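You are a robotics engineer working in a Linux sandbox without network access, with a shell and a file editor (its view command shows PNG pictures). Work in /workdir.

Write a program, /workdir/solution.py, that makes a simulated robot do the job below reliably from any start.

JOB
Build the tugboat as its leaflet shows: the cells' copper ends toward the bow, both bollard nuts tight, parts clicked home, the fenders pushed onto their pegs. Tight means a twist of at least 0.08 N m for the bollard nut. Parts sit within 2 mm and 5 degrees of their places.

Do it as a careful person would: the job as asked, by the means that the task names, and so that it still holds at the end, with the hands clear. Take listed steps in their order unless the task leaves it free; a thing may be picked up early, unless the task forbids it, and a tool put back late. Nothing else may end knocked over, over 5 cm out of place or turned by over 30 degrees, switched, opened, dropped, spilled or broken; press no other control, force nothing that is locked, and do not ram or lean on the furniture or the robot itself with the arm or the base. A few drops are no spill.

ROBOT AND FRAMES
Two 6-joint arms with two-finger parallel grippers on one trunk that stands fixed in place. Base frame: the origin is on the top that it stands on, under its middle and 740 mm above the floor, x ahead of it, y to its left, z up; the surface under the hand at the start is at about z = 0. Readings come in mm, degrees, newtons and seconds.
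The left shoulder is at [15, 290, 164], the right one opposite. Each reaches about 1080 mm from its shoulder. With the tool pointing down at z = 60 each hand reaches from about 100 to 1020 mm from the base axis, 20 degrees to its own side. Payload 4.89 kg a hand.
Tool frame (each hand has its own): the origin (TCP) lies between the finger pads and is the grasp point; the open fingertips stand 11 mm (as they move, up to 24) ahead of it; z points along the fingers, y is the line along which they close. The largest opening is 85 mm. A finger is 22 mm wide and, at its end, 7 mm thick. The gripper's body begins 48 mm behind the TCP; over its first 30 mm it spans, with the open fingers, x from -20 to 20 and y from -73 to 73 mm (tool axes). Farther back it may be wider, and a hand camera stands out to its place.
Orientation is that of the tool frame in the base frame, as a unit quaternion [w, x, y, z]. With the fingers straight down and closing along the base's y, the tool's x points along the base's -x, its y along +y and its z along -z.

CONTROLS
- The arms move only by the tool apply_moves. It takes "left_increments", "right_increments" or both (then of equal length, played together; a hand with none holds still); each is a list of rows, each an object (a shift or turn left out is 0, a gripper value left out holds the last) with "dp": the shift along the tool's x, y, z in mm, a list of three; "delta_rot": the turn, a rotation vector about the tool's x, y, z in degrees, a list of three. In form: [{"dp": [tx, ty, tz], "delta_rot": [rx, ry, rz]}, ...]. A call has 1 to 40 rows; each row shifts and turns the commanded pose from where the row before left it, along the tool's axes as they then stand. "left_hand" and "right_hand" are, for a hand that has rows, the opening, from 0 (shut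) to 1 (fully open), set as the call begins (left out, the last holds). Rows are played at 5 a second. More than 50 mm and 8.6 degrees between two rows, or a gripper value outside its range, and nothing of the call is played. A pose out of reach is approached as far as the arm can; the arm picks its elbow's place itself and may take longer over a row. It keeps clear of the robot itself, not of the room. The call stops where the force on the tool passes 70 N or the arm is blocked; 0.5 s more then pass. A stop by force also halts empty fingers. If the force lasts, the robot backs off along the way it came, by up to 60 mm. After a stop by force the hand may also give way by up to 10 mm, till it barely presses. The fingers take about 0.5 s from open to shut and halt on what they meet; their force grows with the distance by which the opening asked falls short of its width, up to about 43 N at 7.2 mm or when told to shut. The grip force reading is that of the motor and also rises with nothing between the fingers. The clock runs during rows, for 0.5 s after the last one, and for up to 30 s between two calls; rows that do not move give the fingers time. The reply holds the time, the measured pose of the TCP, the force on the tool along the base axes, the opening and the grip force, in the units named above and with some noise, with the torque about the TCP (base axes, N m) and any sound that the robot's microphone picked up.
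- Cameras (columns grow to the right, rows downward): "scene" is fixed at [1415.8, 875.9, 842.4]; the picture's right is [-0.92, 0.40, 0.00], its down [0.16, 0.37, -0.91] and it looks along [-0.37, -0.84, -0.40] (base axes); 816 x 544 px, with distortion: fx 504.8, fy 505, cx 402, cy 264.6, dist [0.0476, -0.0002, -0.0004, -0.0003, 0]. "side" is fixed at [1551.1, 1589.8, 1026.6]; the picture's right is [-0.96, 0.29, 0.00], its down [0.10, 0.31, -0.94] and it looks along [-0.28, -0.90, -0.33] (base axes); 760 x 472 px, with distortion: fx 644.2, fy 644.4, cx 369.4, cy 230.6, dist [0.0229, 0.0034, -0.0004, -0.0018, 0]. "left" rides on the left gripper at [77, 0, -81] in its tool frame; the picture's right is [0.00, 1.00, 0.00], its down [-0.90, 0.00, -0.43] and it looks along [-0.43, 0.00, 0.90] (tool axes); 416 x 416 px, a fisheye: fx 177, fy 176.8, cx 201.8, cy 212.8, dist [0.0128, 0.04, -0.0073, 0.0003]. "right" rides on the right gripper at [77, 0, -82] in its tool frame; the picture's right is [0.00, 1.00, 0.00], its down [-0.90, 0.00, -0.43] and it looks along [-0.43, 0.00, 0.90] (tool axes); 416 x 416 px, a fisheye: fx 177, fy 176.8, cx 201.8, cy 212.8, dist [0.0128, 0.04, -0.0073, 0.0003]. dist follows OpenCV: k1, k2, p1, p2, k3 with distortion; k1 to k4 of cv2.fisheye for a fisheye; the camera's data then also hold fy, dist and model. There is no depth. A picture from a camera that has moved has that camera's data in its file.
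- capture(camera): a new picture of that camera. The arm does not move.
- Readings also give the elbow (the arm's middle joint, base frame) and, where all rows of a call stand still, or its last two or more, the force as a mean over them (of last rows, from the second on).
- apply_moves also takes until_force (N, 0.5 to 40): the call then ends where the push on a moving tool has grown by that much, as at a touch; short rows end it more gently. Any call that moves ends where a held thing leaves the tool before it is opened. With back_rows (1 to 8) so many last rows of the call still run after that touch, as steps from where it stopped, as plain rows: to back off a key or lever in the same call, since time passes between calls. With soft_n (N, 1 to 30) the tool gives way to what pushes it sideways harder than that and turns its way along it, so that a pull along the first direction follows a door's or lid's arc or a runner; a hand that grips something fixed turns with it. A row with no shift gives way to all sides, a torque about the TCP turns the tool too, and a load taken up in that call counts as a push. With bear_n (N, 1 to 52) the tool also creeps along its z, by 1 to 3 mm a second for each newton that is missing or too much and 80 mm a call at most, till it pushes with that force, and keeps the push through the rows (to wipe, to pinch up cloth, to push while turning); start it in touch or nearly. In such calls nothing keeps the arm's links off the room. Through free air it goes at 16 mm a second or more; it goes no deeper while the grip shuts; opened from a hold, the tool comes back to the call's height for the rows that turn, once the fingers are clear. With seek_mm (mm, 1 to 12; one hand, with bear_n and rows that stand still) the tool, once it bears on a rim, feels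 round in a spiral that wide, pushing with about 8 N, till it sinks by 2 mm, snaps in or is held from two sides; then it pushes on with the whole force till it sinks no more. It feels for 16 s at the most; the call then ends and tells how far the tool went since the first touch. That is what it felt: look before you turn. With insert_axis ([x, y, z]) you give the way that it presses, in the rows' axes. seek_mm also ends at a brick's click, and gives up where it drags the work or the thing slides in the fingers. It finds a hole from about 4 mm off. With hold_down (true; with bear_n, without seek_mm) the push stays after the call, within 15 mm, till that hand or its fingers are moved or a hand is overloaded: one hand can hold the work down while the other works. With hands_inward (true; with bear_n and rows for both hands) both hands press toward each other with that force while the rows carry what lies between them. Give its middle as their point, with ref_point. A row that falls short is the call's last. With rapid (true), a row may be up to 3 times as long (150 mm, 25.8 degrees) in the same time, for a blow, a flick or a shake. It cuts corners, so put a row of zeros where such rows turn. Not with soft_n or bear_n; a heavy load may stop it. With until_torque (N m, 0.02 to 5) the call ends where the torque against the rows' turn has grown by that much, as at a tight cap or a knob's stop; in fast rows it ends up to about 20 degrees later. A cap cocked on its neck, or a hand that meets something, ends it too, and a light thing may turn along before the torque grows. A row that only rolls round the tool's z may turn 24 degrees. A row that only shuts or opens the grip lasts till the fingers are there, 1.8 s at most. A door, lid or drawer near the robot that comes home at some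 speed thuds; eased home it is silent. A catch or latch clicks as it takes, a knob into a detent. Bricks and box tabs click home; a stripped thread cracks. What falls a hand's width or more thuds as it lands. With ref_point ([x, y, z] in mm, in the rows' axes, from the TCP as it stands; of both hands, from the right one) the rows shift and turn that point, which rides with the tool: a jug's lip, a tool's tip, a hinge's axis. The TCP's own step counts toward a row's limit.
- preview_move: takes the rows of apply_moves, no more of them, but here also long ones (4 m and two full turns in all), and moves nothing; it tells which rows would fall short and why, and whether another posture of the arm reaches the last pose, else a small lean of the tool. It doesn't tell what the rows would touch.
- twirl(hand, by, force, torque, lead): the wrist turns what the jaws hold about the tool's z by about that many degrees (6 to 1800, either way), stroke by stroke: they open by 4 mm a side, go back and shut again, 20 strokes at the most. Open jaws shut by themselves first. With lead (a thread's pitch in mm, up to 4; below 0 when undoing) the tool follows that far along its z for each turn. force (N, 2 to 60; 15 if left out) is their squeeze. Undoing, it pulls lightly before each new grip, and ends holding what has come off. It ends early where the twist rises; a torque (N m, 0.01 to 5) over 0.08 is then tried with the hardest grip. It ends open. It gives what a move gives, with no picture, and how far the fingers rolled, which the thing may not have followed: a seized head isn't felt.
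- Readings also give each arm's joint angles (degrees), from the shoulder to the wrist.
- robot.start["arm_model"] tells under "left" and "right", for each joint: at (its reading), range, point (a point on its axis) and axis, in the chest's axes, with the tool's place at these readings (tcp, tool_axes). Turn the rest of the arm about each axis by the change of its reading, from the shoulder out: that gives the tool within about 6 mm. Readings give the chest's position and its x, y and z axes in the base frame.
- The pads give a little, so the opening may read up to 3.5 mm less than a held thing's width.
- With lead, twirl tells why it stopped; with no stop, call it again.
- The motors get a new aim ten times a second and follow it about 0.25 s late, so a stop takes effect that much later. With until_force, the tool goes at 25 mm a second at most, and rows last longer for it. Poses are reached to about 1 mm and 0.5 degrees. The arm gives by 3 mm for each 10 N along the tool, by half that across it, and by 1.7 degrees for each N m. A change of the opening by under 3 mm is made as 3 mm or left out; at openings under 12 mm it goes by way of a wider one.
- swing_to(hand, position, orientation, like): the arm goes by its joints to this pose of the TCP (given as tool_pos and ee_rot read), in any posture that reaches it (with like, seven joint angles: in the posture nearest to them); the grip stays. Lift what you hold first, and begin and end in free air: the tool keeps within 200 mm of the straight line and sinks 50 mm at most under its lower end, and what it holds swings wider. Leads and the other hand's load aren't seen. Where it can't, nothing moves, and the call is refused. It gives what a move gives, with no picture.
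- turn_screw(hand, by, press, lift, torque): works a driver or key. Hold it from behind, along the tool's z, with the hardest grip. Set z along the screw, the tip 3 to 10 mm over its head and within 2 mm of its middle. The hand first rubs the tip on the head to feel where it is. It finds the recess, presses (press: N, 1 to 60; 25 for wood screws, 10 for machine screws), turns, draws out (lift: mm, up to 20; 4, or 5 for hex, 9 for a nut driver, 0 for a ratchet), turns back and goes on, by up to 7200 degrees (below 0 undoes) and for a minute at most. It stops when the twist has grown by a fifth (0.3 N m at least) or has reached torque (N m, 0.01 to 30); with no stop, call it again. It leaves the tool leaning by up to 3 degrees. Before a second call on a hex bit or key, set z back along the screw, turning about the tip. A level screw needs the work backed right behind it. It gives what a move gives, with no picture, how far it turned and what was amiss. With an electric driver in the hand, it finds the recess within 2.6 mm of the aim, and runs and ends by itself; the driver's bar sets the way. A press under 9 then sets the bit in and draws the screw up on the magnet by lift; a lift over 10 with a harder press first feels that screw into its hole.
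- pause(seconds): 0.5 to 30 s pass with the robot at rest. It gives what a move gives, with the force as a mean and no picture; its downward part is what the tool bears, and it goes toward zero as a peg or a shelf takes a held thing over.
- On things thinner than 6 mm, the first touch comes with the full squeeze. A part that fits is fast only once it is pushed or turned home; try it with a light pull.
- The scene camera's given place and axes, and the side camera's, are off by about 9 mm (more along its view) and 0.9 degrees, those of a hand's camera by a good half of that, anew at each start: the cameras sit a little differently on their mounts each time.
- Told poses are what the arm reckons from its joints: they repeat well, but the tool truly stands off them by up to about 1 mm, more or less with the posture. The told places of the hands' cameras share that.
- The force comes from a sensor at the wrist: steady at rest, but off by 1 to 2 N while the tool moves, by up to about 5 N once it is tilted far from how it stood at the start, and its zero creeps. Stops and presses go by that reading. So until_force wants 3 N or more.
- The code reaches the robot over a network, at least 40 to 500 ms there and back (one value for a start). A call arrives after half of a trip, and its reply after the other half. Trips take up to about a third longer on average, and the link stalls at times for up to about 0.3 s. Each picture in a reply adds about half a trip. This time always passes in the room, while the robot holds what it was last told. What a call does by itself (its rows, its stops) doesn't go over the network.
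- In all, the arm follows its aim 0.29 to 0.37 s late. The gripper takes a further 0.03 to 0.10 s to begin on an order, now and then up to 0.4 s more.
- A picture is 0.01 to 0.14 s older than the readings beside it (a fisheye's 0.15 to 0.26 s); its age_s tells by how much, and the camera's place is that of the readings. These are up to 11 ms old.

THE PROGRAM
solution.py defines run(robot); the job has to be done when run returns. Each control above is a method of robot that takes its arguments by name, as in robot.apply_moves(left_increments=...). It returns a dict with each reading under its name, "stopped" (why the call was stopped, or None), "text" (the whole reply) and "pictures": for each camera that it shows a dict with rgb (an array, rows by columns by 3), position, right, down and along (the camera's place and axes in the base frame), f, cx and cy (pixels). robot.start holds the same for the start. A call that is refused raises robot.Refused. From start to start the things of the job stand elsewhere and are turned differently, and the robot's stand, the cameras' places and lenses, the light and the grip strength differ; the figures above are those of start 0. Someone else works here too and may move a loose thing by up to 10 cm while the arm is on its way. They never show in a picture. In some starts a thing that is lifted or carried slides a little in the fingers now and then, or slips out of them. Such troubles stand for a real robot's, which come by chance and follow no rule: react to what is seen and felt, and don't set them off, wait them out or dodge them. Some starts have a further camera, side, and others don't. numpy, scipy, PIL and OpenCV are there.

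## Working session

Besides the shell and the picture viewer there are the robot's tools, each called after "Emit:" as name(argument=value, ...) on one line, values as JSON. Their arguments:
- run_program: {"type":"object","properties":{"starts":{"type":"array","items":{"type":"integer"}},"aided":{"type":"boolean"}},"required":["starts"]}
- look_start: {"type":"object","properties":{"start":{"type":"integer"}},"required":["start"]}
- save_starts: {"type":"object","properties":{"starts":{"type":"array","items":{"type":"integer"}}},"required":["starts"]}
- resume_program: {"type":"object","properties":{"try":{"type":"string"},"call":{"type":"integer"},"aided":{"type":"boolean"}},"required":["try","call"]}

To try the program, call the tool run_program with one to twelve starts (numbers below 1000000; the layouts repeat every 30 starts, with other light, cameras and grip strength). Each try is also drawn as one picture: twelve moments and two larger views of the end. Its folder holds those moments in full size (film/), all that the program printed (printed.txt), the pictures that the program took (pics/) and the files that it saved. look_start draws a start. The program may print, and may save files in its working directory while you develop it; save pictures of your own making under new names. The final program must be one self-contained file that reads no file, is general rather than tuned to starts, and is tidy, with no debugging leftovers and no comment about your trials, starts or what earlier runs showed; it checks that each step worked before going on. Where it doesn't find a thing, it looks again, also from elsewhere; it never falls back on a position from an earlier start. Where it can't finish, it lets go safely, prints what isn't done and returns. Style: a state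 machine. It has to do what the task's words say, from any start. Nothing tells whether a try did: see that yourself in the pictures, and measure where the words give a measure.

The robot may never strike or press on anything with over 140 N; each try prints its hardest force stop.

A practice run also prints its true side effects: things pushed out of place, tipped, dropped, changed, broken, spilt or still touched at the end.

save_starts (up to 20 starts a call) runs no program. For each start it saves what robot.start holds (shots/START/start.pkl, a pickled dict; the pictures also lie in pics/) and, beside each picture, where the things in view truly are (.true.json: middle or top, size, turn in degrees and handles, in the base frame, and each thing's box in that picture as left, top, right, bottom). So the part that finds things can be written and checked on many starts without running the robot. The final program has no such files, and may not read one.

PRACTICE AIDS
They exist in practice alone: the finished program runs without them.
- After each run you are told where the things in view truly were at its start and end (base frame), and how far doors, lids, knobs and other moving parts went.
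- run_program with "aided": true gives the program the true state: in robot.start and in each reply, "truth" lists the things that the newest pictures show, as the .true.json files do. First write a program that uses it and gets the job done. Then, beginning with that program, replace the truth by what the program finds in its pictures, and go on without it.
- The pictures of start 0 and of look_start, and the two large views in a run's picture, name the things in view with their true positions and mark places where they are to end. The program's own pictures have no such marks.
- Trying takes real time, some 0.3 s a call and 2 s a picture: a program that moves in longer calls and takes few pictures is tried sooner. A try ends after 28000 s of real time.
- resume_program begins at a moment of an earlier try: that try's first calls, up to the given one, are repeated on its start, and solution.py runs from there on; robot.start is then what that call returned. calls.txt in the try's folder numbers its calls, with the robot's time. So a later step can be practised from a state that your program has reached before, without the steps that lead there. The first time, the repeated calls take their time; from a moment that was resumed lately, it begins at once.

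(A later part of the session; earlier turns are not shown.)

```bash
cd /workdir && cat src/40_find.py; cat dev/hook.py; cat tmp/lib.py
```

```text
# ---------------------------------------------------------------------------------------------
# Finding things
# ---------------------------------------------------------------------------------------------

GRID = 3.0
SURE = 0.3


@dataclass(eq=False)
class Thing:
    kind: Kind
    pose: np.ndarray

    @property
    def placed(self):
        return self.kind.shape, self.pose

    @property
    def middle(self):
        return carry(self.pose, self.kind.shape.middle)

    def overlaps(self, other):
        return any(a.kind.shape.distance(carry(inverse(a.pose), b.middle[None]))[0] < 2
                   for a, b in ((self, other), (other, self)))


def ground(points, others):
    """The level and the paint of whatever is uppermost at each point's place on the bench."""
    eye = np.append(points[:, :2].mean(0), 2e4)
    rays = unit(points * (1, 1, 0) - eye)
    depths, paints = sight(eye, rays, others)
    return np.maximum(eye[2] + depths * rays[:, 2], 0), paints


def mismatch(kind, a, b):
    """The angle between two poses of a part, leaving out the turns that don't change it."""
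    twins = [a] + [a @ twin for twin in kind.twins]
    if kind.round:
        return min(angle(twin[:3, 2], b[:3, 2]) for twin in twins)
    return min(np.linalg.norm(spin(inverse(twin) @ b)) for twin in twins)


def guises(kind, pose):
    """All the poses that are the same to a part. Those of a round one begin with its y level."""
    twins = [pose] + [pose @ twin for twin in kind.twins]
    if not kind.round:
        return twins
    return [twin @ turn(EZ, heading(-twin[2, :2]) + roll) for twin in twins for roll in range(0, 360, 15)]


def resting(kind, down, yaw):
    """The pose of a part that lies on a level surface with its middle over the origin."""
    axis = np.cross(down, -EZ)
    tip = turn(unit(axis) if axis.any() else EX, angle(np.array(down, float), -EZ))
    pose = turn(EZ, yaw) @ tip @ shift(*-kind.shape.middle)
    return shift(z=-carry(pose, kind.shape.corners)[:, 2].min()) @ pose


@functools.lru_cache(maxsize=None)
def restings(kind):
    poses = []
    for down, yaw in itertools.product(kind.downs, range(0, 360, 30)):
        pose = resting(kind, down, yaw)
        if all(mismatch(kind, pose, other) > 12 for other in poses):
            poses.append(pose)
    return poses


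def unrest(kind, others):
    """A cost for steps from a pose that leave a part afloat, sunk in or leaning for no reason."""
    def cost(pose, steps):
        points = carry(pose, kind.shape.cloud[::1 + len(kind.shape.cloud) // 250])
        levels, _ = ground(points, others)
        turns = np.radians(steps[:, 3:])
        rise = steps[:, 2:3] + turns @ np.cross(points - carry(pose, kind.shape.middle), EZ).T
        gap = (points[:, 2] - levels + rise).min(1) / 3
        downs = unit(np.cross(turns, EZ) - EZ) @ pose[:3, :3]
        if kind.round:
            downs = np.column_stack([np.hypot(downs[:, 0], downs[:, 1]), 0 * gap, downs[:, 2]])
        known = unit(np.array(kind.downs, float))
        known = np.vstack([known, *(carry(twin, known) for twin in kind.twins)])
        lean = np.linalg.norm(downs[:, None] - known, axis=2).min(1) / (0.6 if np.ptp(levels) > 3 else 0.12)
        return 0.15 * gap ** 2 / (1 + gap ** 2) + 0.12 * lean ** 2 / (1 + lean ** 2)
    return cost


def nearest(views, point, count):
    """The views that show a point, the closest first."""
    showing = [view for view in views if view.shows(point[None])[0]]
    return sorted(showing, key=lambda view: np.linalg.norm(view.eye - point))[:count]


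class Patch:
    """A stretch of the bench, and the pixels at which some views show it."""

    def __init__(self, views, middle, half, others, ceiling=22.0):
        ticks = [np.arange(m - h, m + h + 1, GRID) for m, h in zip(middle, half)]
        self.size = tuple(map(len, ticks))
        self.points = np.array(list(itertools.product(*ticks, [0.0])))
        self.points[:, 2], paints = ground(self.points, others)
        self.open = (self.points[:, 2] < ceiling) & (paints != WOOD)
        self.views, self.samples = views, []
        over = self.points + 9 * EZ
        for view in views:
            seen = np.flatnonzero(view.sees(over, others) & self.open)
            weight = (200 / np.linalg.norm(over[seen] - view.eye, axis=1)) ** 4
            self.samples.append((seen, weight, view.cells(view.pixels(over[seen]))))

    def spots(self, kind, count, others):
        """The likeliest places for a kind of part."""
        areas = np.bincount(kind.shape.skin[:, 7].astype(int), kind.shape.skin[:, 6])[:ANY]
        paints = np.flatnonzero(areas > 0.1 * areas.sum())[:, None]
        total, weights = np.full(len(self.points), -0.05), np.full(len(self.points), 0.05)
        for view, (seen, weight, cells) in zip(self.views, self.samples):
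            total[seen] += weight * np.maximum(view.odds(paints, cells, others).max(0), -1)
            weights[seen] += weight
        merit = (total / weights).reshape(self.size)
        merit = cv2.GaussianBlur(merit, (0, 0), 0.33 * kind.shape.radius / GRID).ravel()
        spots = []
        while len(spots) < count and merit.max() > -0.8:
            spots.append(self.points[merit.argmax()])
            merit[np.linalg.norm((self.points - spots[-1])[:, :2], axis=1) < max(kind.shape.radius, 18)] = -9
        return spots


def rate(kind, pose, views, others):
    """What the pictures say for a part that lies so, and that as a share of the most they could."""
    total, most = scores(kind.shape, pose, views, others=others)
    total = total[0] - most * unrest(kind, others)(pose, np.zeros((1, 6)))[0]
    return total, total / (most + 20)


def polish(kind, pose, views, others, rough=1.0):
    spread = rough * np.array([2.5, 2.5, 2.5, 8, 8, 8]) * np.repeat([1, min(1, 25 / kind.shape.radius)], 3)
    return climb(kind.shape, pose, views, spread, others, cost=unrest(kind, others))


def guesses(kind, spot, views, others, kept):
    """Unlike poses in which a part may lie at a spot, each drawn onto the pictures."""
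    reach = 6 + 0.3 * min(kind.shape.radius, 50)
    ticks = np.linspace(-reach, reach, 9)
    steps = np.array(list(itertools.product(ticks, ticks, (0,), (0,), (0,), (-10, 0, 10))))
    around = spot + np.insert(circle((0, 0), 0.6 * kind.shape.radius, 8), 2, 0, axis=1)
    levels = np.unique(np.round(np.quantile(ground(around, others)[0], (0.15, 0.85)) / 4.5) * 4.5)
    trials = []
    for rest, level in itertools.product(restings(kind), levels):
        pose = shift(*spot[:2], level) @ rest
        total, _ = scores(kind.shape, pose, views[:3], steps, others)
        trials.append((total.max(), nudge(pose, steps[total.argmax()], carry(pose, kind.shape.middle))))
    picked = []
    for _, pose in sorted(trials, key=lambda trial: -trial[0]):
        if len(picked) < kept and all(mismatch(kind, pose, other) > 25 for other in picked):
            picked.append(pose)
    return [polish(kind, pose, views, others) for pose in picked]


def identify(kind, spot, views, others):
    """The pose in which a part best explains the pictures of a spot, with its rating."""
    pose = max(guesses(kind, spot, views, others, 4), key=lambda pose: rate(kind, pose, views, others)[0])
    pose = polish(kind, pose, views, others, 0.6)
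    return *rate(kind, pose, views, others), pose


def recognise(kinds, spot, views, others):
    """Which of some kinds best explains the pictures of a spot: its share, and the thing."""
    finds = [(identify(kind, spot, views, others), kind) for kind in kinds]
    (_, share, pose), kind = max(finds, key=lambda find: find[0][0])
    return share, Thing(kind, pose)


def scrutinise(thing, views, others):
    """How a thing lies, from close views: its edges have to fit and its faces to be evenly coloured."""
    kind = thing.kind
    poses = [polish(kind, pose, views, others, 0.6) for pose in guesses(kind, thing.middle * (1, 1, 0), views, others, 14)]
    poses.append(thing.pose)
    totals = np.array([rate(kind, pose, views, others)[0] for pose in poses])
    blotches = np.array([blotchiness(kind.shape, pose, views, thing.middle, 1.4 * kind.shape.radius, others)
                         for pose in poses])
    return poses[np.argmax(totals / totals.max() - 5 * blotches / len(views))]


def search(wanted, patch, others):
    """The likeliest things on a patch, up to the wanted number of each kind."""
    finds, tried = [], []

    def best(least):
        things = []
        for share, thing in sorted(finds, key=lambda find: -find[0]):
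            room = sum(other.kind is thing.kind for other in things) < wanted[thing.kind]
            if share > least and room and not any(thing.overlaps(other) for other in things):
                things.append(thing)
        return things

    total = sum(wanted.values())
    ranked = itertools.zip_longest(*(patch.spots(kind, total + 4, others) for kind in wanted))
    for spot in (spot for rank in ranked for spot in rank if spot is not None):
        views = nearest(patch.views, spot, 4)
        if len(best(1.8 * SURE)) < total and len(views) > 1 and all(np.linalg.norm(spot - s) > 12 for s in tried):
            tried.append(spot)
            finds.append(recognise(wanted, spot, views, others))
    return best(0.6 * SURE)


def take_stock(wanted, patch, mat, others):
    """Search the rack, then group by group, so that each find explains its part of the pictures."""
    racked = []
    for slot in RACK:
        views = nearest(patch.views, (mat @ slot)[:3, 3], 4)
        pose = climb(FENDER.shape, mat @ slot, views, (1, 1, 1, 3, 3, 3), others)
        racked.append((rate(FENDER, pose, views, others)[1], pose))
    racked = sorted(racked, key=lambda find: -find[0])[:wanted[FENDER]]
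    things = [Thing(FENDER, pose) for share, pose in racked if share > SURE]
    wanted = wanted - Counter({FENDER: len(things)})
    for group in ALIKE:
        known = others + [thing.placed for thing in things]
        things += search({kind: wanted[kind] for kind in group if wanted[kind]}, patch, known)
    return things


def level_out(thing, views, others):
    """The exact pose of a thing. One that lies nearly flat on level ground lies quite flat."""
    kind, pose = thing.kind, fit(thing.kind.shape, thing.pose, views, (1, 1, 1, 3, 3, 3), others)
    points = carry(pose, kind.shape.corners)
    levels, _ = ground(points, others)
    for guise, down in itertools.product(guises(kind, pose), unit(np.array(kind.downs, float))):
        below = guise[:3, :3] @ down
        if angle(below, -EZ) < 4.5 and np.ptp(levels) < 1 and abs(points[:, 2].min() - levels[0]) < 2.5:
            pose = nudge(guise, np.r_[0, 0, 0, np.degrees(np.cross(below, -EZ))], thing.middle)
            pose = raised(pose, levels[0] - carry(pose, kind.shape.corners)[:, 2].min())
            return fit(kind.shape, pose, views, (1, 1, 0.1, 0.1, 0.1, 3), others)
    return pose


def balance(views, mat):
    """Learn a camera's colour cast from the green of the mat."""
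    points = carry(mat, [(x, y, 0) for x in range(-140, 141, 10) for y in range(-300, 301, 10)])
    colours = np.concatenate([sample(view.smooth, view.pixels(points[view.shows(points)])) for view in views])
    tints = colours / (colours.mean(1, keepdims=True) + 1)
    tint = np.median(tints, axis=0)
    tint = np.median(tints[np.linalg.norm(tints - tint, axis=1) < 0.1], axis=0)
    views[0].camera.cast = tint / tint.mean() / MAT_TINT
    for view in views:
        vars(view).pop("colours", None)


def find_boat(kind, patch, others):
    """The pose of the boat, which stands level on the mat somewhere on a patch, or None."""
    steps = np.array(list(itertools.product(range(-40, 41, 10), range(-40, 41, 10), (0,), (0,), (0,), (-10, 0, 10))))
    shape, trials, views = kind.shape, [], patch.views
    for spot, yaw in itertools.product(patch.spots(kind, 3, others), range(0, 360, 30)):
        pose = shift(*spot[:2], MAT_TOP) @ turn(EZ, yaw)
        total, _ = scores(shape, pose, views, steps, others)
        trials.append((total.max(), nudge(pose, steps[total.argmax()], carry(pose, shape.middle))))
    finds = []
    for _, pose in sorted(trials, key=lambda trial: -trial[0])[:4]:
        for reach in (15, 6):
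            pose = climb(shape, pose, views, reach * np.array([1, 1, 0, 0, 0, 0.4]), others)
        total, most = scores(shape, pose, views, others=others)
        finds.append((total[0], total[0] > 0.42 * most, pose))
    _, sure, pose = max(finds, key=lambda find: find[0], default=(0, False, None))
    return pose if sure else None


def find_fixtures(hull, views):
    """The poses of the bench's front edge, the mat and the leaflet, sought round the hull."""
    others = [(HULL.shape, hull)]
    x, y = hull[:2, 3]
    for kind, pose, spread in ((WORKMAT, shift(x + 62, y, MAT_TOP), (20, 20, 0, 0, 0, 2)),
                               (BENCHTOP, shift(x + 260, y), (40, 0, 0, 0, 0, 2)),
                               (LEAFLET, shift(x - 135, y / 2), (20, 50, 0, 0, 0, 4))):
        for rough in (1, 1, 0.4):
            pose = climb(kind.shape, pose, views, rough * np.array(spread), others)
        others.append((kind.shape, pose))
    return others

import pickle, time, inspect, os, sys
np.set_printoptions(suppress=True, precision=1, linewidth=200)
_n = [0]; _calls = [0]; _B = [None]; _state = ['']; _truth = {}
KN = {k.name: k for k in [k for g in ALIKE for k in g] + [WORKMAT, BENCHTOP, LEAFLET]}
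_tr = open('trace.txt', 'w', buffering=1)
_tally = Counter()
def log(*a): print(*a, file=_tr)
Builder.done = property(lambda self: SEATS.index(self.todo[0]) if self.todo else len(SEATS))
def _dump(self):
    return dict(boat=self.boat and self.boat.pose, fix={k.name: t.pose for k, t in self.fixtures.items()}, loose=[(t.kind.name, t.pose) for t in self.loose], done=self.done, order=[s.name for s in SEATS], fitted=self.fitted,
                cams={h.name: (h.camera.mount, h.camera.cast) for h in self.hands}, surveys=self.surveys, home=self.leaflet_home)
def _s(self, hand):
    r = self.robot.capture(camera=hand.name); p = r["pictures"][hand.name]; _calls[0] += 1
    q = dict(p); q['tool'] = (hand.pose[:3, 3], hand.pose[:3, :3]); q['width'] = hand.opening; q['truth'] = r.get('truth')
    if q['truth']: _truth['now'] = q['truth']
    q['state'] = dict(_dump(self), mount=hand.camera.mount, cast=hand.camera.cast, load=hand.load and (hand.load.kind.name, hand.load.pose))
    pickle.dump(q, open(f'v{_n[0]:03d}_{hand.name[0]}_{_state[0]}.pkl', 'wb')); _n[0] += 1
    v = View(p, hand.camera, hand.pose, hand.opening); v.truth = q['truth']; return v
Body.snap = _s
_note = Body.note
def _nt(self, r):
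    _calls[0] += 1
    x = [k + ' ' + str(v) for k, v in r.items() if 'leant' in k]
    if x: log('   LEANT', x, r['clock'], r['left_tool_pos'], r['right_tool_pos']); _tally['LEANT'] += 1
    self.clock = r['clock']
    try: return _note(self, r)
    finally:
        fs = [f for f in inspect.stack(0)[1:5] if f.function in ('feel', 'bear', 'twirl', 'ease')]
        extra = {k: v for k, v in r.items() if not k.startswith(('left', 'right', 'chest', 'text', 'clock', 'stopped', 'pictures', 'truth', 'hardest', 'stops so'))}
        if fs or r['stopped'] or extra:
            f = fs[-1] if fs else None; h = f.frame.f_locals['hand'] if f else self.hand or self.left
            what = (f.function + str(f.frame.f_locals.get('force', '')) + ('seek' if 'seek_mm' in f.frame.f_locals.get('options', {}) else '')) if f else 'go'
            e = ''
            if _state[0] in ('insert', 'start_nut', 'tighten') and h is self.hand and h.grasp: e = f'err {(h.pose - self.seated_tool())[:3, 3] @ self.boat.pose[:3, :3]}'
            else: e = f'at {h.pose[:3, 3]}'
            log(f"    {what} {h.name[0]} {e} F{h.force} w{h.opening}", (r['stopped'] or '')[:150].replace('the force on the tool changed by as much as was asked; the commanded pose now lies on the row', 'TOUCH|').split('|')[0].replace('stopped in row', 'row'), extra or '')
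Body.note = _nt
_still = Body.still
def _st(self, hand, rows=1, opening=None, **o):
    try: return _still(self, hand, rows, opening, **o)
    finally:
        if opening is not None and _state[0] == 'pick': log(f'    grip {opening} -> w{hand.opening} at {hand.pose[:3, 3]} F{hand.force}')
Body.still = _st
def _true(kind, at):
    c = [t for t in _truth.get('now', []) if t['name'].endswith(kind.name)]
    return min(c, key=lambda t: np.linalg.norm(t['centre'] - at)) if c else None
def _wrap(name, f):
    def g(self):
        _state[0] = name; t0 = time.process_time(); v0 = _n[0]; done = self.done
        if name == 'choose': pickle.dump(dict(_dump(self), model=self.model), open(f'c{_calls[0]:04d}_{self.done}.st', 'wb'))
        try: nxt = f(self)
        except Exception as e:
            log(f'  {name} TROUBLE {e!r} t{getattr(self, "clock", 0):.0f} v{v0}'); _tally[f'{done}{name}'] += 1; raise
        info = ''
        if name == 'tick_off': return nxt
        if name == 'choose':
            if self.done < len(SEATS): log(f'== {self.done} {self.seat.name} call {_calls[0]} t{getattr(self, "clock", 0):.0f}')
            return nxt
        if name in ('examine', 'hunt') and self.part:
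            t = _true(self.part.kind, self.part.middle)
            info = f'{self.part.kind.name} {self.part.middle} up {self.part.pose[2, :3].round(2).tolist()}' + (f" dtrue {t['centre'] - self.part.middle} tilt {t['tilt']}" if t else '')
        if name in ('pick', 'align') and self.hand.load:
            h = self.hand; m = h.load.middle; t = _true(h.load.kind, carry(h.pose, m))
            info = f'{h.name[0]} tilt {slant(h.pose):.0f} yaw {heading(-h.pose[:2, 0]):.0f} load {m} ry {spin(h.load.pose).round(0)}'
            if name == 'align': info = info.split(' ry')[0] + ' slip %.2f/%.2f %s %s' % self.report + f' boat {self.boat.pose[:2, 3]} {heading(self.boat.pose[:2, 0]):.1f}' + (f" dtrue {(t['centre'] - carry(h.pose, m)) @ h.pose[:3, :3]}" if t else '')
        if name in ('make_room', 'put_leaflet_back', 'calibrate'): L = self.fixtures[LEAFLET].pose; info = f'leaflet {L[:2, 3]} {spin(L)[2]:.1f}'
        if name == 'check':
            s = SEATS[done]; t = _true(s.kind, (self.boat.pose @ s.pose)[:3, 3]); o, a, r = self.report
            info = f'off {o[0]} {r[0]:.2f} free {o[1]} ang {a:.0f} {r[1]:.2f} boat {self.boat.pose[:2, 3]} {heading(self.boat.pose[:2, 0]):.1f}' + (f" true {carry(inverse(self.boat.pose), t['centre']) - carry(s.pose, s.kind.shape.middle)}" if t else '')
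        if name not in ('route', 'judge'): log(f'  {name}>{nxt and nxt.__name__} v{v0} cpu{time.process_time() - t0:.0f} {info}')
        return nxt
    g.__name__ = name
    return g
for _k, _f in list(vars(Builder).items()):
    if inspect.isfunction(_f) and list(inspect.signature(_f).parameters) == ['self'] and _k not in ('shortfall', 'note_fixtures', 'slide_needed'): setattr(Builder, _k, _wrap(_k, _f))
_init = Builder.__init__
def _i(self, robot):
    st = None
    if os.path.exists('/workdir/dev/resume.txt') and robot.start['clock'] > 5:
        f = open('/workdir/dev/resume.txt').read().strip(); st = pickle.load(open(f, 'rb')); robot.start['arm_model'] = st['model']
        _calls[0] = int(os.path.basename(f)[1:5])
    _init(self, robot); self.model = robot.start['arm_model']
    if st:
        self.todo, self.surveys = SEATS[st['done']:], st['surveys']; self.boat = Thing(boat_with(SEATS[:self.done]), st['boat'])
        self.fixtures = {KN[k]: Thing(KN[k], x) for k, x in st['fix'].items()}; self.loose = [Thing(KN[k], x) for k, x in st['loose']]
        for h in self.hands: h.camera.mount, h.camera.cast = st['cams'][h.name]
        self.leaflet_home = st.get('home')
        self.wake = self.resume = self.choose
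Builder.__init__ = _i
_run = run
def run(robot):
    _run(robot); import resource; print('troubles', dict(_tally), 'MB', resource.getrusage(resource.RUSAGE_SELF).ru_maxrss // 1024)
import sys,pickle,glob,os,time
SRC=sorted(glob.glob('/workdir/src/*.py'))
exec(compile(''.join(open(f).read() for f in SRC),'solution','exec'))
from PIL import Image
np.set_printoptions(suppress=True,precision=2,linewidth=160)
def sheet(ims,cols,path):
    ims=list(ims)
    while len(ims)%cols: ims.append(np.zeros_like(ims[0]))
    Image.fromarray(np.vstack([np.hstack(ims[i:i+cols]) for i in range(0,len(ims),cols)])).save(path)
def load(pat,cam):
    V=[]
    for f in sorted(glob.glob(pat)):
        p=pickle.load(open(f,'rb'));T=shift(*p['tool'][0]);T[:3,:3]=p['tool'][1]
        v=View(p,cam,T,p['width']);v.name=f;v.truth=p.get('truth');V.append(v)
    return V
def crop(v,Tg,span,n,items=(),g=1.0,text=None):
    Tg=np.array(Tg,float);a=unit(Tg-v.eye);r=v.pose[:3,0]-a*(a@v.pose[:3,0])
    r=unit(r);d=np.cross(a,r);s=span/n
    jj,ii=np.meshgrid(np.arange(n)-n/2,np.arange(n)-n/2)
    uv=v.pixels(Tg+jj[...,None]*r*s+ii[...,None]*d*s).astype(np.float32)
    im=cv2.remap(v.rgb,uv,None,cv2.INTER_CUBIC);im=(255*(im/255)**g).astype(np.uint8).copy()
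    for sh,T in items:
        o=Outline(sh,T,v);W=o.points-v.eye
        W=W*((np.linalg.norm(Tg-v.eye))/(W@a))[:,None]+v.eye-Tg
        for (x,y),c in zip(np.column_stack([W@r,W@d])/s+n/2,o.contrast):
            if abs(x)<3000 and abs(y)<3000: cv2.circle(im,(int(x*8),int(y*8)),7,(255,0,255) if c else (0,255,255),-1,cv2.LINE_AA,3)
    if text: cv2.putText(im,text,(2,12),0,0.42,(255,255,0),1,cv2.LINE_AA)
    return im
def overlay(v,items,k=2):
    im=cv2.resize(v.rgb,None,fx=k,fy=k,interpolation=cv2.INTER_CUBIC)
    for sh,T in items:
        o=Outline(sh,T,v)
        for (x,y),c in zip((o.uv+.5)*k-.5,o.contrast): cv2.circle(im,(int(x*8),int(y*8)),5,(255,0,255) if c else (0,255,255),-1,cv2.LINE_AA,3)
    return im
def named(truth,n): return [t for t in truth if n in t['name']]
def run_views(d,pat='*'):
    fs=sorted(glob.glob(f'runs/{d}/v*.pkl'));cam={}
    for h in 'lr':
        g=[f for f in fs if os.path.basename(f)[5]==h]
        if g: st=pickle.load(open(g[-1],'rb'))['state'];cam[h]=Camera(st['mount'],st['cast'])
    V=[]
    for f in sorted(glob.glob(f'runs/{d}/v{pat}.pkl')):
        v=load(f,cam[os.path.basename(f)[5]])[0];v.state=pickle.load(open(f,'rb'))['state'];v.name=os.path.basename(f)[:-4];V.append(v)
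    return V
KN={k.name:k for k in [k for g in ALIKE for k in g]+[WORKMAT,BENCHTOP,LEAFLET]}
class R: start=pickle.load(open('/workdir/shots/0/start.pkl','rb'))
def reorder(st):
    if 'order' in st: SEATS.sort(key=lambda s:st['order'].index(s.name))
def builder(st):
    if isinstance(st,str): st=pickle.load(open(st,'rb'))
    reorder(st);p=Builder(R);p.todo=SEATS[st['done']:];p.boat=Thing(boat_with(SEATS[:st['done']]),st['boat']);p.fixtures={KN[k]:Thing(KN[k],x) for k,x in st['fix'].items()};p.loose=[Thing(KN[k],x) for k,x in st['loose']];p.fitted=st.get('fitted');return p
def which(p,h,T):
    po=h.posture(T)
    if po is None: return 'no posture'
    b=po[1];g=from_board(carry(inverse(p.fixtures[LEAFLET].pose),b[:,:3]))-b[:,3];k=g.argmin()
    return f'roll {po[0]:.0f} gap {g[k]:.0f} ball {k} {b[k].round()} armgap {p.arm_gap(h,T,0.1):.0f}'
```

```bash
cd /workdir && cat tmp/ins.py; cat tmp/sum.sh; for s in 40 42 48 53; do echo "#### $s"; awk '/^== 15 /,0' runs/025_start$s/trace.txt | grep -v "^  examine\|^    grip" | cut -c1-210 | head -70; done
```

```text
import sys,re,glob,collections
R=collections.defaultdict(list)
for f in sorted(glob.glob(f'/workdir/runs/{sys.argv[1]}_start*/trace.txt')):
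    s=f.split('start')[1].split('/')[0];cur=None;seq=[]
    for l in open(f):
        if l.startswith('== '): cur=int(l.split()[1]),l.split(' call')[0].split(None,2)[2]
        m=re.match(r'\s+(feel|bear)([\d.]+)(seek)? . err \[(.*?)\] F\[(.*?)\]',l)
        if m:
            e=[float(x) for x in m[4].split()];k=1 if 'fender' in cur[1] else 2
            seq.append(f"{m[1][0]}{float(m[2]):.0f}{'S' if m[3] else ''}:{e[k]:.1f}"+('*' if 'snap' in l else ''))
        if l.startswith('  insert'):
            R[cur].append(f"{s}:"+' '.join(seq));seq=[]
        elif re.match(r'  \w',l): seq=[]
for k in sorted(R): print(k[1],' | '.join(R[k]))
#!/bin/bash
cd /workdir
for d in runs/$1_start${2:-*}; do echo "=== $d $(tail -2 $d/printed.txt | tr '\n' ' ' | cut -c1-200)"; grep -E "^==|TROUBLE|LEANT|^  (lay_down|hunt|make_room|press|regrip|seek_boat|survey|pick>examine|align>lay)|thud|crack" $d/trace.txt | awk '/^==/{if($2!=n){printf "%s[%s]", (k?" ":""), $2; k=0}; n=$2; next} /TROUBLE|LEANT|thud|crack/{printf "\n   %s\n   ", substr($0,1,170); k=1; next} {split($1,a,">"); printf " %s", a[1]; k=1} END{print ""}' | sed -E 's/(\[[0-9]+\])+(\[[0-9]+\])/\2/g'; done
#### 40
== 15 forward starboard fender call 816 t2031
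    feel6 r at [ 403.1 -265.5   46.4] F[ 0.1 -0.4  1.4] w39.9  
  pick>route v220 cpu14 r tilt 8 yaw -1 load [-6.5  0.  20.7] ry [ 0. 98.  0.]
  align>lay_down v222 cpu0 r tilt 8 yaw 179 load [-6.1 -0.  17.2] slip 0.47/0.16 [ 0.   0.  -3.4] [ -0.  -11.8   0. ] boat [465.4  -4.9] 89.4 dtrue [-1.4 -0.5  4.4]
    feel3.5 r at [ 558.3 -129.5   45.1] F[-0.2  0.2  2.4] w22.5 row 6 (right hand): TOUCH 
  lay_down>examine v223 cpu0 
    feel6 l at [ 569.8 -123.5   39.3] F[ 1.8 -0.2  0.6] w39.9  
  pick>route v226 cpu12 l tilt 7 yaw -149 load [-6.9  0.  17.5] ry [ 0. 97.  0.]
  align>insert v228 cpu2 l tilt 8 yaw 180 load [-6.9 -0.  17.5] slip 0.16/0.61 [-0.7 -0.  -0.2] [-0.  -4.1  0. ] boat [465.3  -5.3] 89.5 dtrue [-0.3  0.5  0.8]
    feel4.0 l err [ -0.4 -13.8   0.3] F[ 1.8 -0.6  0.2] w26.4 row 3 (left hand): TOUCH 
    bear30.0 l err [1.  4.3 1.8] F[20.2  0.5 -1.2] w26.7  
    ease l err [0.5 2.7 0. ] F[10.8  0.6 -1.3] w26.7  
    ease l err [-0.2  1.6 -0.1] F[ 7.6  0.2 -3.2] w26.7  
  insert>check v230 cpu0 
  check>judge v230 cpu2 off [-0.  -0.1 -0. ] 0.71 free [-0.2 -0.2 -1.6] ang 2 0.75 boat [462.6  -5.2] 89.7 true [-0.4  1.1 -0.3]
== 16 aft starboard fender call 885 t2207
    feel6 r at [ 402.5 -204.9   47.3] F[-0.7  0.1  1.4] w39.9  
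  pick>route v235 cpu17 r tilt 8 yaw 0 load [-7.4  0.  21.4] ry [  0. -83.   0.]
  align>lay_down v237 cpu0 r tilt 7 yaw 180 load [-7.6 -0.  17.6] slip 0.38/0.17 [-0.2 -0.  -3.6] [-0. -7. -0.] boat [462.6  -5.2] 89.7 dtrue [-1.  -0.7  4.7]
    feel3.5 r at [ 549.8 -126.6   45.4] F[-0.3  0.9  1.9] w22.8 row 6 (right hand): TOUCH 
  lay_down>examine v238 cpu0 
    feel6 r at [ 564.9 -128.1   39.5] F[-0.2  1.2  1.9] w40.8  
  pick>route v241 cpu12 r tilt 7 yaw 180 load [-7.1  0.  17.2] ry [  0. -83.   0.]
  align>insert v243 cpu2 r tilt 7 yaw 180 load [-7.1  0.  17.2] slip 0.01/0.79 [-0.8  0.   0.9] [ 0.  -2.5 -0. ] boat [461.9  -6. ] 89.6 dtrue [ 0.2 -0.5  0.7]
    feel4.0 r err [ -0.1 -12.5   0.5] F[-0.1  0.7  1.1] w26.1 row 3 (right hand): TOUCH 
    bear30.0 r err [-0.3  7.5  2. ] F[22.9 -0.8  0.2] w26.7  
    ease r err [0.1 5.2 0.8] F[13.   0.1 -0.6] w26.7  
    ease r err [ 0.5  3.5 -0.2] F[ 6.6  1.8 -0.5] w26.7  
    ease r err [ 0.5  2.4 -0.2] F[3.6 1.3 0.4] w26.7  
  insert>check v245 cpu0 
  check>judge v245 cpu2 off [-0.   0.2 -0. ] 0.62 free [-0.1  0.  -1.3] ang 1 0.63 boat [459.5  -6. ] 89.7 true [ 0.2  0.8 -0.3]
== 17 forward port fender call 960 t2397
    feel6 r at [ 451.  -266.2   47.9] F[-0.1  0.3  1.3] w40.5  
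  pick>route v250 cpu13 r tilt 8 yaw 1 load [-7.5  0.  20.6] ry [  0. -82.   0.]
  align>insert v252 cpu3 r tilt 8 yaw -0 load [-7.5 -0.  20.6] slip 0.10/0.44 [-0.7 -0.   0. ] [-0.   0.2 -0. ] boat [459.4  -5.2] 89.8 dtrue [-0.5  0.1  0.4]
    feel4.0 r err [-0.1 14.  -0.5] F[-0.3  0.1  0.8] w26.7 row 3 (right hand): TOUCH 
    bear30.0 r err [ 0.8 -6.4  0.2] F[-23.2   0.5   5.5] w27.3  
    ease r err [ 0.5 -4.3 -0.5] F[-9.8  1.7  2.8] w27.3  
    ease r err [ 0.5 -3.2 -0.2] F[-5.7  0.7  2.3] w27.3  
  insert>check v254 cpu0 
  check>judge v254 cpu2 off [ 0.   0.7 -0. ] 0.66 free [-0.1  0.3 -1.8] ang 1 0.68 boat [464.2  -5.2] 89.3 true [-0.5  0.9 -0.3]
== 18 aft port fender call 1006 t2507
    feel6 r at [ 451.3 -205.8   47.2] F[0.  0.5 1.4] w39.9  
  pick>route v259 cpu15 r tilt 7 yaw 1 load [-6.3  0.  21.3] ry [ 0. 98.  0.]
  align>insert v261 cpu3 r tilt 8 yaw -1 load [-6.3 -0.  21.3] slip 0.12/0.51 [-0.6 -0.  -0.6] [ 0.  -4.8  0. ] boat [463.3  -5.5] 89.2 dtrue [ 0.4 -0.5  0.5]
    feel4.0 r err [ 0.2 13.8 -0.1] F[0.1 0.1 1.6] w26.7 row 3 (right hand): TOUCH 
    bear30.0 r err [-0.5 -6.3 -0.1] F[-24.6   0.9   6.6] w27.6  
    ease r err [-0.2 -4.4 -0.5] F[-11.7   0.    4.6] w27.6  
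    ease r err [-0.2 -2.7 -0.5] F[-4.6  1.4  2.6] w27.6  
  insert>check v263 cpu0 
  check>judge v263 cpu3 off [-0.   1.  -0.1] 0.66 free [-0.2  0.8 -0.5] ang 2 0.69 boat [467.4  -5.5] 89.5 true [-0.   1.5 -0.3]
  inspect>choose v265 cpu7 
  set_down>None v269 cpu0 
    feel4.0 l at [287.5 238.3 136.4] F[ 3.  -1.9  0.7] w0.0  
    feel25 l at [270.9 132.1 136.4] F[ 2.8 -0.6  0.7] w0.0  
  put_leaflet_back>None v269 cpu1 leaflet [303.6 -90.7] -6.6
  withdraw>None v271 cpu0 
#### 42
== 15 forward starboard fender call 760 t1695
    feel6 r at [ 403.2 -314.8   47.2] F[ 0.   0.1 -0.1] w40.0  
  pick>route v207 cpu11 r tilt 7 yaw -0 load [-6.8  0.  21. ] ry [  0. -83.   0.]
  align>insert v209 cpu3 r tilt 7 yaw -176 load [-6.8  0.  21. ] slip 0.10/0.63 [-0.7 -0.   1.7] [ 0.  -2.6  0. ] boat [460.2 -56.1] 93.6 dtrue [0.3 0.8 1.1]
    feel4.0 r err [ -0.3 -13.6   0.4] F[0.4 0.1 0.8] w26.4 row 3 (right hand): TOUCH 
    bear30.0 r err [0.2 4.9 2.8] F[19.2  1.8  0.5] w27.2  
    ease r err [-0.1  3.8  1. ] F[ 9.8  2.6 -0.8] w27.2  
    ease r err [0.1 2.7 0.6] F[5.7 0.7 1.3] w27.2  
  insert>check v211 cpu0 
  check>judge v211 cpu2 off [-0.   0.2 -0. ] 0.71 free [ 0.  -0.4 -3.5] ang 3 0.76 boat [457.8 -55.9] 93.9 true [-1.7  1.3 -0.2]
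== 16 aft starboard fender call 804 t1791
    feel6 r at [ 402.9 -254.3   47.1] F[-0.3 -0.3  0. ] w40.0  
  pick>route v216 cpu20 r tilt 8 yaw -0 load [-7.1  0.  21.1] ry [ 119.   -0. -135.]
  align>insert v218 cpu3 r tilt 7 yaw -176 load [-7.1 -0.  21.1] slip 0.22/0.53 [-0.2  0.   2.8] [0.  1.2 0. ] boat [457.3 -56.2] 93.8 dtrue [-1.2  0.9  1.1]
    feel4.0 r err [ -0.2 -14.6   0.6] F[ 0.9 -0.1  0.4] w26.4 row 3 (right hand): TOUCH 
    bear30.0 r err [-1.9  4.2  2.6] F[20.1  0.8  0.2] w27.2  
    ease r err [-1.6  2.5  1. ] F[11.5 -0.6 -0.4] w27.2  
    ease r err [-1.2  1.5  0.4] F[ 5.8 -1.   0.3] w27.2  
  insert>check v220 cpu0 
  check>judge v220 cpu2 off [ 0.  1. -0.] 0.65 free [ 0.2  0.8 -1.5] ang 1 0.69 boat [455.4 -57. ] 93.6 true [-1.3  1.6 -0.2]
== 17 forward port fender call 848 t1896
    feel6 r at [ 470.4 -314.1   47.2] F[0.5 0.3 0.9] w40.4  
  pick>route v225 cpu11 r tilt 8 yaw 0 load [ 6.6  0.  21.2] ry [ -0. -97.  -0.]
  align>insert v227 cpu3 r tilt 16 yaw -178 load [ 6.6  0.  21.2] slip 0.02/0.73 [-0.5 -0.   1.9] [ 0.  -4.4 -0. ] boat [454.8 -56.2] 93.6 dtrue [-0.1  1.2  0.2]
    feel4.0 r err [-0.3 13.8 -0. ] F[-1.2  0.1 -0.3] w26.4 row 3 (right hand): TOUCH 
    bear30.0 r err [-0.5 -5.1 -0.3] F[-19.2  -3.1   3. ] w27.2  
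    ease r err [-0.2 -3.8 -0.2] F[-6.1 -2.5  1.5] w27.2  
  insert>check v229 cpu0 
  check>judge v229 cpu3 off [-0.   0.6 -0. ] 0.69 free [-0.5  0.3 -1.3] ang 2 0.70 boat [460.7 -55.7] 93.3 true [-1.1  1.5 -0.2]
== 18 aft port fender call 891 t1994
    feel6 r at [ 471.1 -255.3   46.2] F[ 0.2  0.2 -0.1] w40.4  
  pick>route v234 cpu13 r tilt 7 yaw -0 load [ 7.5  0.  20. ] ry [ 135.    0. -119.]
  align>insert v236 cpu4 r tilt 7 yaw -177 load [ 7.5  0.  20. ] slip -0.00/0.78 [-0.7  0.   0.4] [0.  1.8 0. ] boat [460.4 -56.2] 93.2 dtrue [-1.   0.5  1. ]
    feel4.0 r err [-0.1 13.6  0.1] F[ 0.   0.2 -0.1] w26.4 row 3 (right hand): TOUCH 
    bear30.0 r err [-0.4 -7.3 -0.1] F[-21.   -2.2   4.3] w27.2  
    ease r err [-0.3 -5.6 -0.3] F[-7.4  0.7  1.2] w27.2  
    ease r err [ 0.1 -4.9 -0.3] F[-5.2  0.5  1.1] w27.2  
  insert>check v238 cpu0 
  check>judge v238 cpu3 off [ 0.   0.1 -0. ] 0.75 free [ 0.1 -0.  -0.6] ang 2 0.78 boat [466.  -54.9] 93.7 true [-1.6  1.7 -0.2]
  inspect>choose v240 cpu7 
  set_down>None v244 cpu0 
    feel4.0 l at [246.  225.7 136.8] F[ 0.9 -1.3 -1.7] w0.0  
    feel25 l at [247.8 178.1 135.8] F[ 0.6  0.3 -1.7] w0.0  
  put_leaflet_back>None v244 cpu0 leaflet [326.3 -37.1] 3.7
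  withdraw>None v246 cpu0 
#### 48
== 15 forward starboard fender call 741 t1980
    feel6 r at [ 401.5 -365.9   46.6] F[0.4 0.7 1.1] w40.3  
  pick>route v198 cpu10 r tilt 8 yaw -0 load [-7.1  0.  21.4] ry [ 119.   -0. -135.]
  align>lay_down v200 cpu0 r tilt 7 yaw 178 load [-6.9  0.  18.3] slip 0.36/0.35 [-0.1  0.  -3.1] [0.  9.8 0. ] boat [ 462.3 -107.8] 88.4 dtrue [0.5 0.1 3. ]
    feel3.5 r at [546.8  -4.6  45.5] F[ 0.4 -0.4  2.2] w23.0 row 6 (right hand): TOUCH 
  lay_down>examine v201 cpu0 
    feel6 l at [554.6   5.8  39.1] F[-0.7  0.3  0.9] w40.3  
  pick>route v204 cpu12 l tilt 7 yaw -120 load [-7.   0.  17.1] ry [ 119.   -0. -135.]
  align>insert v206 cpu2 l tilt 7 yaw 179 load [-7.  -0.  17.1] slip 0.21/0.48 [-0.2  0.  -1.7] [-0.   8.1 -0. ] boat [ 463.  -107.1] 88.9 dtrue [ 0.1 -0.4  0.4]
    feel4.0 l err [  0.1 -12.    0. ] F[0.4 0.3 0. ] w26.3 row 4 (left hand): TOUCH 
    bear30.0 l err [0.8 6.7 2.5] F[20.5 -1.2  0.1] w26.6  
    ease l err [0.5 5.4 0.9] F[10.9 -1.6 -0.7] w26.6  
    ease l err [ 0.4  4.2 -0.2] F[ 5.5 -1.4 -0.8] w26.6  
  insert>check v208 cpu0 
  check>judge v208 cpu2 off [ 0.1  0.1 -0. ] 0.72 free [ 0.7 -0.2 -2.9] ang 1 0.78 boat [ 457.6 -107.3] 89.0 true [ 1.2 -0.7 -0. ]
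== 16 aft starboard fender call 808 t2147
    feel6 r at [ 400.1 -307.1   47. ] F[1.  0.8 1.9] w40.0  
  pick>route v213 cpu12 r tilt 8 yaw 1 load [-6.9  0.  21. ] ry [135.   0. 119.]
  align>insert v215 cpu3 r tilt 3 yaw 180 load [-6.8  0.  18.6] slip 0.13/0.53 [-0.1  0.  -3. ] [-0.   7.3  0. ] boat [ 457.6 -107.4] 89.5 dtrue [-0.  -0.2  3.3]
    feel4.0 r err [ -0.1 -16.4  -0.1] F[0.3 0.3 0.4] w23.0 row 3 (right hand): TOUCH 
    bear30.0 r err [-0.7 -7.7  2.7] F[23.1 -1.   0.6] w22.7  
    ease r err [ 0.2 -9.7 -0.2] F[11.4  0.6 -1.9] w22.7  
    ease r err [  0.7 -11.   -0.9] F[ 7.3  2.1 -2. ] w22.7  
    ease r err [  0.6 -12.6  -1.1] F[ 3.9  1.3 -2.5] w22.7  
    bear30.0seek r err [  1.7 -12.2  -4.1] F[7.4 4.6 2.4] w22.7  {'the right tool went since the first touch': [-0.3, 1.1, -3.5]}
    ease r err [  1.3 -12.6  -4.8] F[2.9 1.7 1.6] w22.7  
  insert TROUBLE Trouble('the aft starboard fender does not go in') t2263 v217
  recover>lay_down v217 cpu0 
    feel3.5 r at [ 551.  -230.2   44.5] F[-0.2  1.6  1.1] w22.7 row 6 (right hand): TOUCH 
  lay_down>examine v217 cpu0 
    feel6 r at [ 564.5 -223.7   38. ] F[0.2 0.6 0.3] w40.3  
  pick>route v220 cpu13 r tilt 8 yaw -150 load [-7.4  0.  17.1] ry [ 118.   -0. -136.]
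  align>insert v222 cpu3 r tilt 17 yaw -180 load [-7.4 -0.  17.1] slip 0.06/0.59 [-0.1  0.   0.4] [-0.   3.2  0. ] boat [ 452.  -104.3] 92.3 dtrue [0.3 0.2 0.4]
    feel4.0 r err [  0.1 -13.3   0.3] F[-0.3  1.8 -0.2] w26.3 row 3 (right hand): TOUCH 
    bear30.0 r err [-0.9  5.1  1.1] F[20.   3.1 -0.6] w26.6  
    ease r err [-0.3  3.8  0.5] F[8.3 2.7 0.7] w26.6  
    ease r err [-0.3  2.6  0.4] F[3.8 3.2 1.2] w26.6  
  insert>check v224 cpu0 
  check>judge v224 cpu2 off [ 0.1  0.8 -0. ] 0.71 free [ 0.9  0.5 -1.4] ang 2 0.73 boat [ 449.6 -105.4] 91.7 true [ 1.7 -0.7 -0. ]
== 17 forward port fender call 902 t2399
    feel6 r at [ 467.7 -306.8   45.6] F[ 0.1  0.7 -0.4] w40.0  
  pick>route v229 cpu10 r tilt 6 yaw 1 load [ 7.2  0.  19.3] ry [ -0. -97.  -0.]
  align>insert v231 cpu3 r tilt 16 yaw -180 load [ 7.2 -0.  19.3] slip 0.05/0.72 [-1.3  0.   0.7] [-0.  -0.3  0. ] boat [ 449.  -104.4] 91.8 dtrue [ 1.8 -0.4 -0.1]
    feel4.0 r err [-0.1 15.8 -1. ] F[-0.1  0.2  0.9] w26.3 row 2 (right hand): TOUCH 
    bear30.0 r err [ 0.2 -4.1 -0.9] F[-21.9   0.5   3.2] w27.4  
    ease r err [-0.3 -2.3 -1.1] F[-9.5  1.   1.2] w27.4  
    ease r err [-0.9 -0.5 -1. ] F[-6.3  0.6  2.9] w27.4  
    ease r err [-0.3  0.1 -0.8] F[-4.5 -0.5  0.3] w27.4  
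  insert>check v233 cpu0 
  check>judge v233 cpu2 off [ 0.  -0.3 -0. ] 0.71 free [-0.2 -0.5 -2.6] ang 1 0.74 boat [ 450.7 -104.8] 92.1 true [ 0.7 -0.4 -0. ]
== 18 aft port fender call 948 t2514
    feel6 r at [ 466.5 -366.5   47.2] F[-0.7  0.2  0.4] w40.0  
  pick>route v238 cpu7 r tilt 5 yaw 2 load [ 7.   0.  19.4] ry [ -0. -98.  -0.]
  align>insert v240 cpu3 r tilt 8 yaw -178 load [ 7.  -0.  19.4] slip 0.05/0.69 [-0.1  0.   0. ] [0.  1.4 0. ] boat [ 450.3 -104.9] 92.1 dtrue [-0.6 -0.5  0.7]
    feel4.0 r err [-1.  13.5  0.4] F[-0.1  0.4  0.9] w22.3 row 3 (right hand): TOUCH 
    bear30.0 r err [-0.6 -4.4  0.6] F[-16.8  -0.2   5.5] w26.6  
    ease r err [-0.4 -3.8  0.2] F[-5.4  0.1  2.4] w26.6  
  insert>check v242 cpu0 
  check>judge v242 cpu3 off [ 0.   0.7 -0. ] 0.73 free [ 0.2  0.7 -0.5] ang 3 0.71 boat [ 454.2 -105.1] 92.7 true [ 0.6 -0.1 -0. ]
  inspect>choose v244 cpu7 
  set_down>None v248 cpu0 
    feel4.0 l at [277.7 227.5 136.1] F[1.3 0.9 1.7] w0.0  
    feel25 l at [266.8 133.4 137. ] F[1.6 1.4 2.7] w0.0  
  put_leaflet_back>None v248 cpu0 leaflet [302.5 -90.3] -6.5
  withdraw>None v250 cpu0 
#### 53
== 15 forward starboard fender call 867 t2005
    feel6 r at [ 402.1 -315.8   47.3] F[-1.4  0.6  1.3] w40.0  
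  pick>route v237 cpu10 r tilt 7 yaw -0 load [-7.7  0.  21. ] ry [ 0. 97.  0.]
  align>lay_down v239 cpu0 r tilt 7 yaw 180 load [-7.4  0.  16.6] slip 0.42/0.17 [ 0.  0. -4.] [  0.  -13.1  -0. ] boat [466.5 -59.5] 89.7 dtrue [-0.3  0.6  4.5]
    feel3.5 r at [550.   50.8  46.2] F[-1.2 -0.2  0.8] w22.8 row 6 (right hand): TOUCH 
  lay_down>examine v240 cpu0 
    feel6 l at [551.6  62.7  38.5] F[-2.3  0.9  0.6] w40.4  
  pick>route v243 cpu11 l tilt 7 yaw -90 load [-7.5  0.  16.5] ry [ 0. 97.  0.]
  align>insert v245 cpu2 l tilt 7 yaw 180 load [-7.5 -0.  16.5] slip 0.12/0.60 [-0.1 -0.  -1.3] [-0.  -8.8 -0. ] boat [466.3 -59.8] 89.8 dtrue [-0.3 -0.7  0.9]
    feel4.0 l err [ -0.  -13.    0.1] F[-1.6  1.4  0.6] w26.4 row 3 (left hand): TOUCH 
    bear30.0 l err [1.  7.2 2.3] F[23.1  1.2  0. ] w26.8  
    ease l err [0.6 4.9 0.7] F[12.9  0.7  0.5] w26.8  
    ease l err [ 0.4  3.8 -0.1] F[4.4 0.6 1.7] w26.8  
    ease l err [ 0.4  2.6 -0. ] F[2.1 0.2 0.3] w26.8  
  insert>check v247 cpu0 
  check>judge v247 cpu2 off [-0.1 -0.4 -0. ] 0.68 free [-0.4 -0.1 -5.2] ang 5 0.71 boat [463.4 -59.1] 89.8 true [ 0.3 -0.  -0.6]
== 16 aft starboard fender call 935 t2160
    feel6 r at [ 402.6 -255.8   46.6] F[-1.4  0.   1.2] w40.0  
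  pick>route v252 cpu14 r tilt 7 yaw 0 load [-6.7  0.  21. ] ry [ 119.   -0. -135.]
  align>insert v254 cpu3 r tilt 8 yaw 180 load [-6.7 -0.  21. ] slip 0.28/0.34 [ 0.  -0.  -2.8] [0.  6.4 0. ] boat [463.1 -58. ] 89.9 dtrue [-0.   0.5  0.6]
    feel4.0 r err [  0.3 -15.2   0.1] F[-0.5 -2.   1. ] w22.8 row 3 (right hand): TOUCH 
    bear30.0 r err [-1.   3.1  2.2] F[16.7 -5.1  3.2] w27.2  
    ease r err [-0.3  2.   0.4] F[ 8.4 -2.4  0.1] w27.2  
    ease r err [-0.1  1.  -0. ] F[ 2.8 -2.1  0.3] w27.2  
  insert>check v256 cpu0 
  check>judge v256 cpu2 off [ 0.  -0.1 -0. ] 0.73 free [ 0.1 -0.3 -0.8] ang 2 0.78 boat [460.4 -58.4] 90.2 true [-0.8 -0.9 -0.6]
== 17 forward port fender call 977 t2260
    feel6 r at [ 450.5 -315.7   47.2] F[-2.3 -0.3  1.4] w40.0  
  pick>route v261 cpu9 r tilt 7 yaw 0 load [-7.2  0.  20.5] ry [ 0. 98.  0.]
  align>insert v263 cpu3 r tilt 8 yaw 0 load [-7.2 -0.  20.5] slip 0.04/0.63 [-0.3  0.  -0.1] [ 0.  -6.2 -0. ] boat [460.2 -58.2] 90.3 dtrue [-0.4 -0.4  1.2]
    feel4.0 r err [ 0.3 13.3  0. ] F[-1.4 -1.2  1. ] w26.8 row 3 (right hand): TOUCH 
    bear30.0 r err [ 0.6 -6.  -0.2] F[-19.6   0.1   4.3] w27.2  
    ease r err [ 0.1 -4.7 -0.4] F[-7.4  0.1  1.4] w27.2  
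  insert>check v265 cpu0 
  check>judge v265 cpu2 off [-0.1  0.2 -0. ] 0.70 free [-1.2  0.2 -2.7] ang 2 0.74 boat [465.6 -57.5] 89.5 true [-2.   0.2 -0.6]
== 18 aft port fender call 1020 t2353
    feel6 r at [ 468.9 -255.4   45.6] F[-2.1 -0.3  1.2] w40.4  
  pick>route v270 cpu13 r tilt 8 yaw 0 load [ 6.3  0.  19.4] ry [ 136.    0. -118.]
  align>insert v272 cpu3 r tilt 8 yaw 179 load [ 6.3  0.  19.4] slip 0.12/0.35 [ 0.3  0.  -1.9] [-0.   0.1 -0. ] boat [465.3 -57.5] 89.5 dtrue [-0.7  0.9  0.7]
    feel4.0 r err [ 0.7 13.6 -1.1] F[-2.  -0.3  0.9] w22.8 row 3 (right hand): TOUCH 
    bear30.0 r err [-0.1  5.1 -1.3] F[-24.1  -2.3   2.6] w22.8  
    ease r err [ 0.6  7.8 -1.7] F[-13.2  -0.5   1.4] w22.8  
    ease r err [ 0.7  9.6 -1.5] F[-8.7  0.2  0.2] w22.8  
    ease r err [ 0.8 11.1 -1.6] F[-5.3 -0.6 -0.4] w22.8  
    bear30.0seek r err [-0.8 10.  -0.8] F[-9.7 -2.  -1.5] w22.8  {'the right tool went since the first touch': [1.2, -1.5, 0.6]}
    ease r err [-0.7 11.1 -0.7] F[-6.2  0.7 -1.3] w22.8  
  insert TROUBLE Trouble('the aft port fender does not go in') t2456 v274
  recover>lay_down v274 cpu0 
    feel3.5 r at [ 517.6 -223.    41.3] F[-1.3 -0.1  2. ] w22.8 row 6 (right hand): TOUCH 
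  lay_down>examine v274 cpu0 
    feel6 r at [ 515.9 -221.8   38.2] F[-1.5  0.2  1.6] w40.4  
  pick>route v277 cpu12 r tilt 8 yaw 30 load [-6.9  0.  17.3] ry [ 119.   -0. -135.]
  align>insert v279 cpu3 r tilt 8 yaw 4 load [-6.9 -0.  17.3] slip 0.08/0.66 [-0.4 -0.   0.3] [-0.   2.3 -0. ] boat [465.2 -62.4] 94.2 dtrue [ 0.6 -0.5  0.2]
    feel4.0 r err [-0.  12.5 -0.6] F[-1.5 -0.3  1.1] w26.4 row 4 (right hand): TOUCH 
    bear30.0 r err [-0.6 -6.6 -0.4] F[-19.1  -0.8   4.3] w26.8  
    ease r err [-0.4 -5.5 -0.6] F[-8.4 -1.5  2.4] w26.8  
    ease r err [-0.2 -4.  -0.5] F[-5.4  0.3  2. ] w26.8  
  insert>check v281 cpu0 
  check>judge v281 cpu3 off [-0.1  0.7 -0.1] 0.65 free [-0.6  0.7 -0.7] ang 2 0.67 boat [469.5 -61.3] 94.2 true [-1.9  0.6 -0.6]
  inspect>choose v283 cpu8 
  set_down>None v287 cpu0 
  put_leaflet_back>None v287 cpu0 leaflet [314.9   6. ] -5.3
  withdraw>None v287 cpu0 
```

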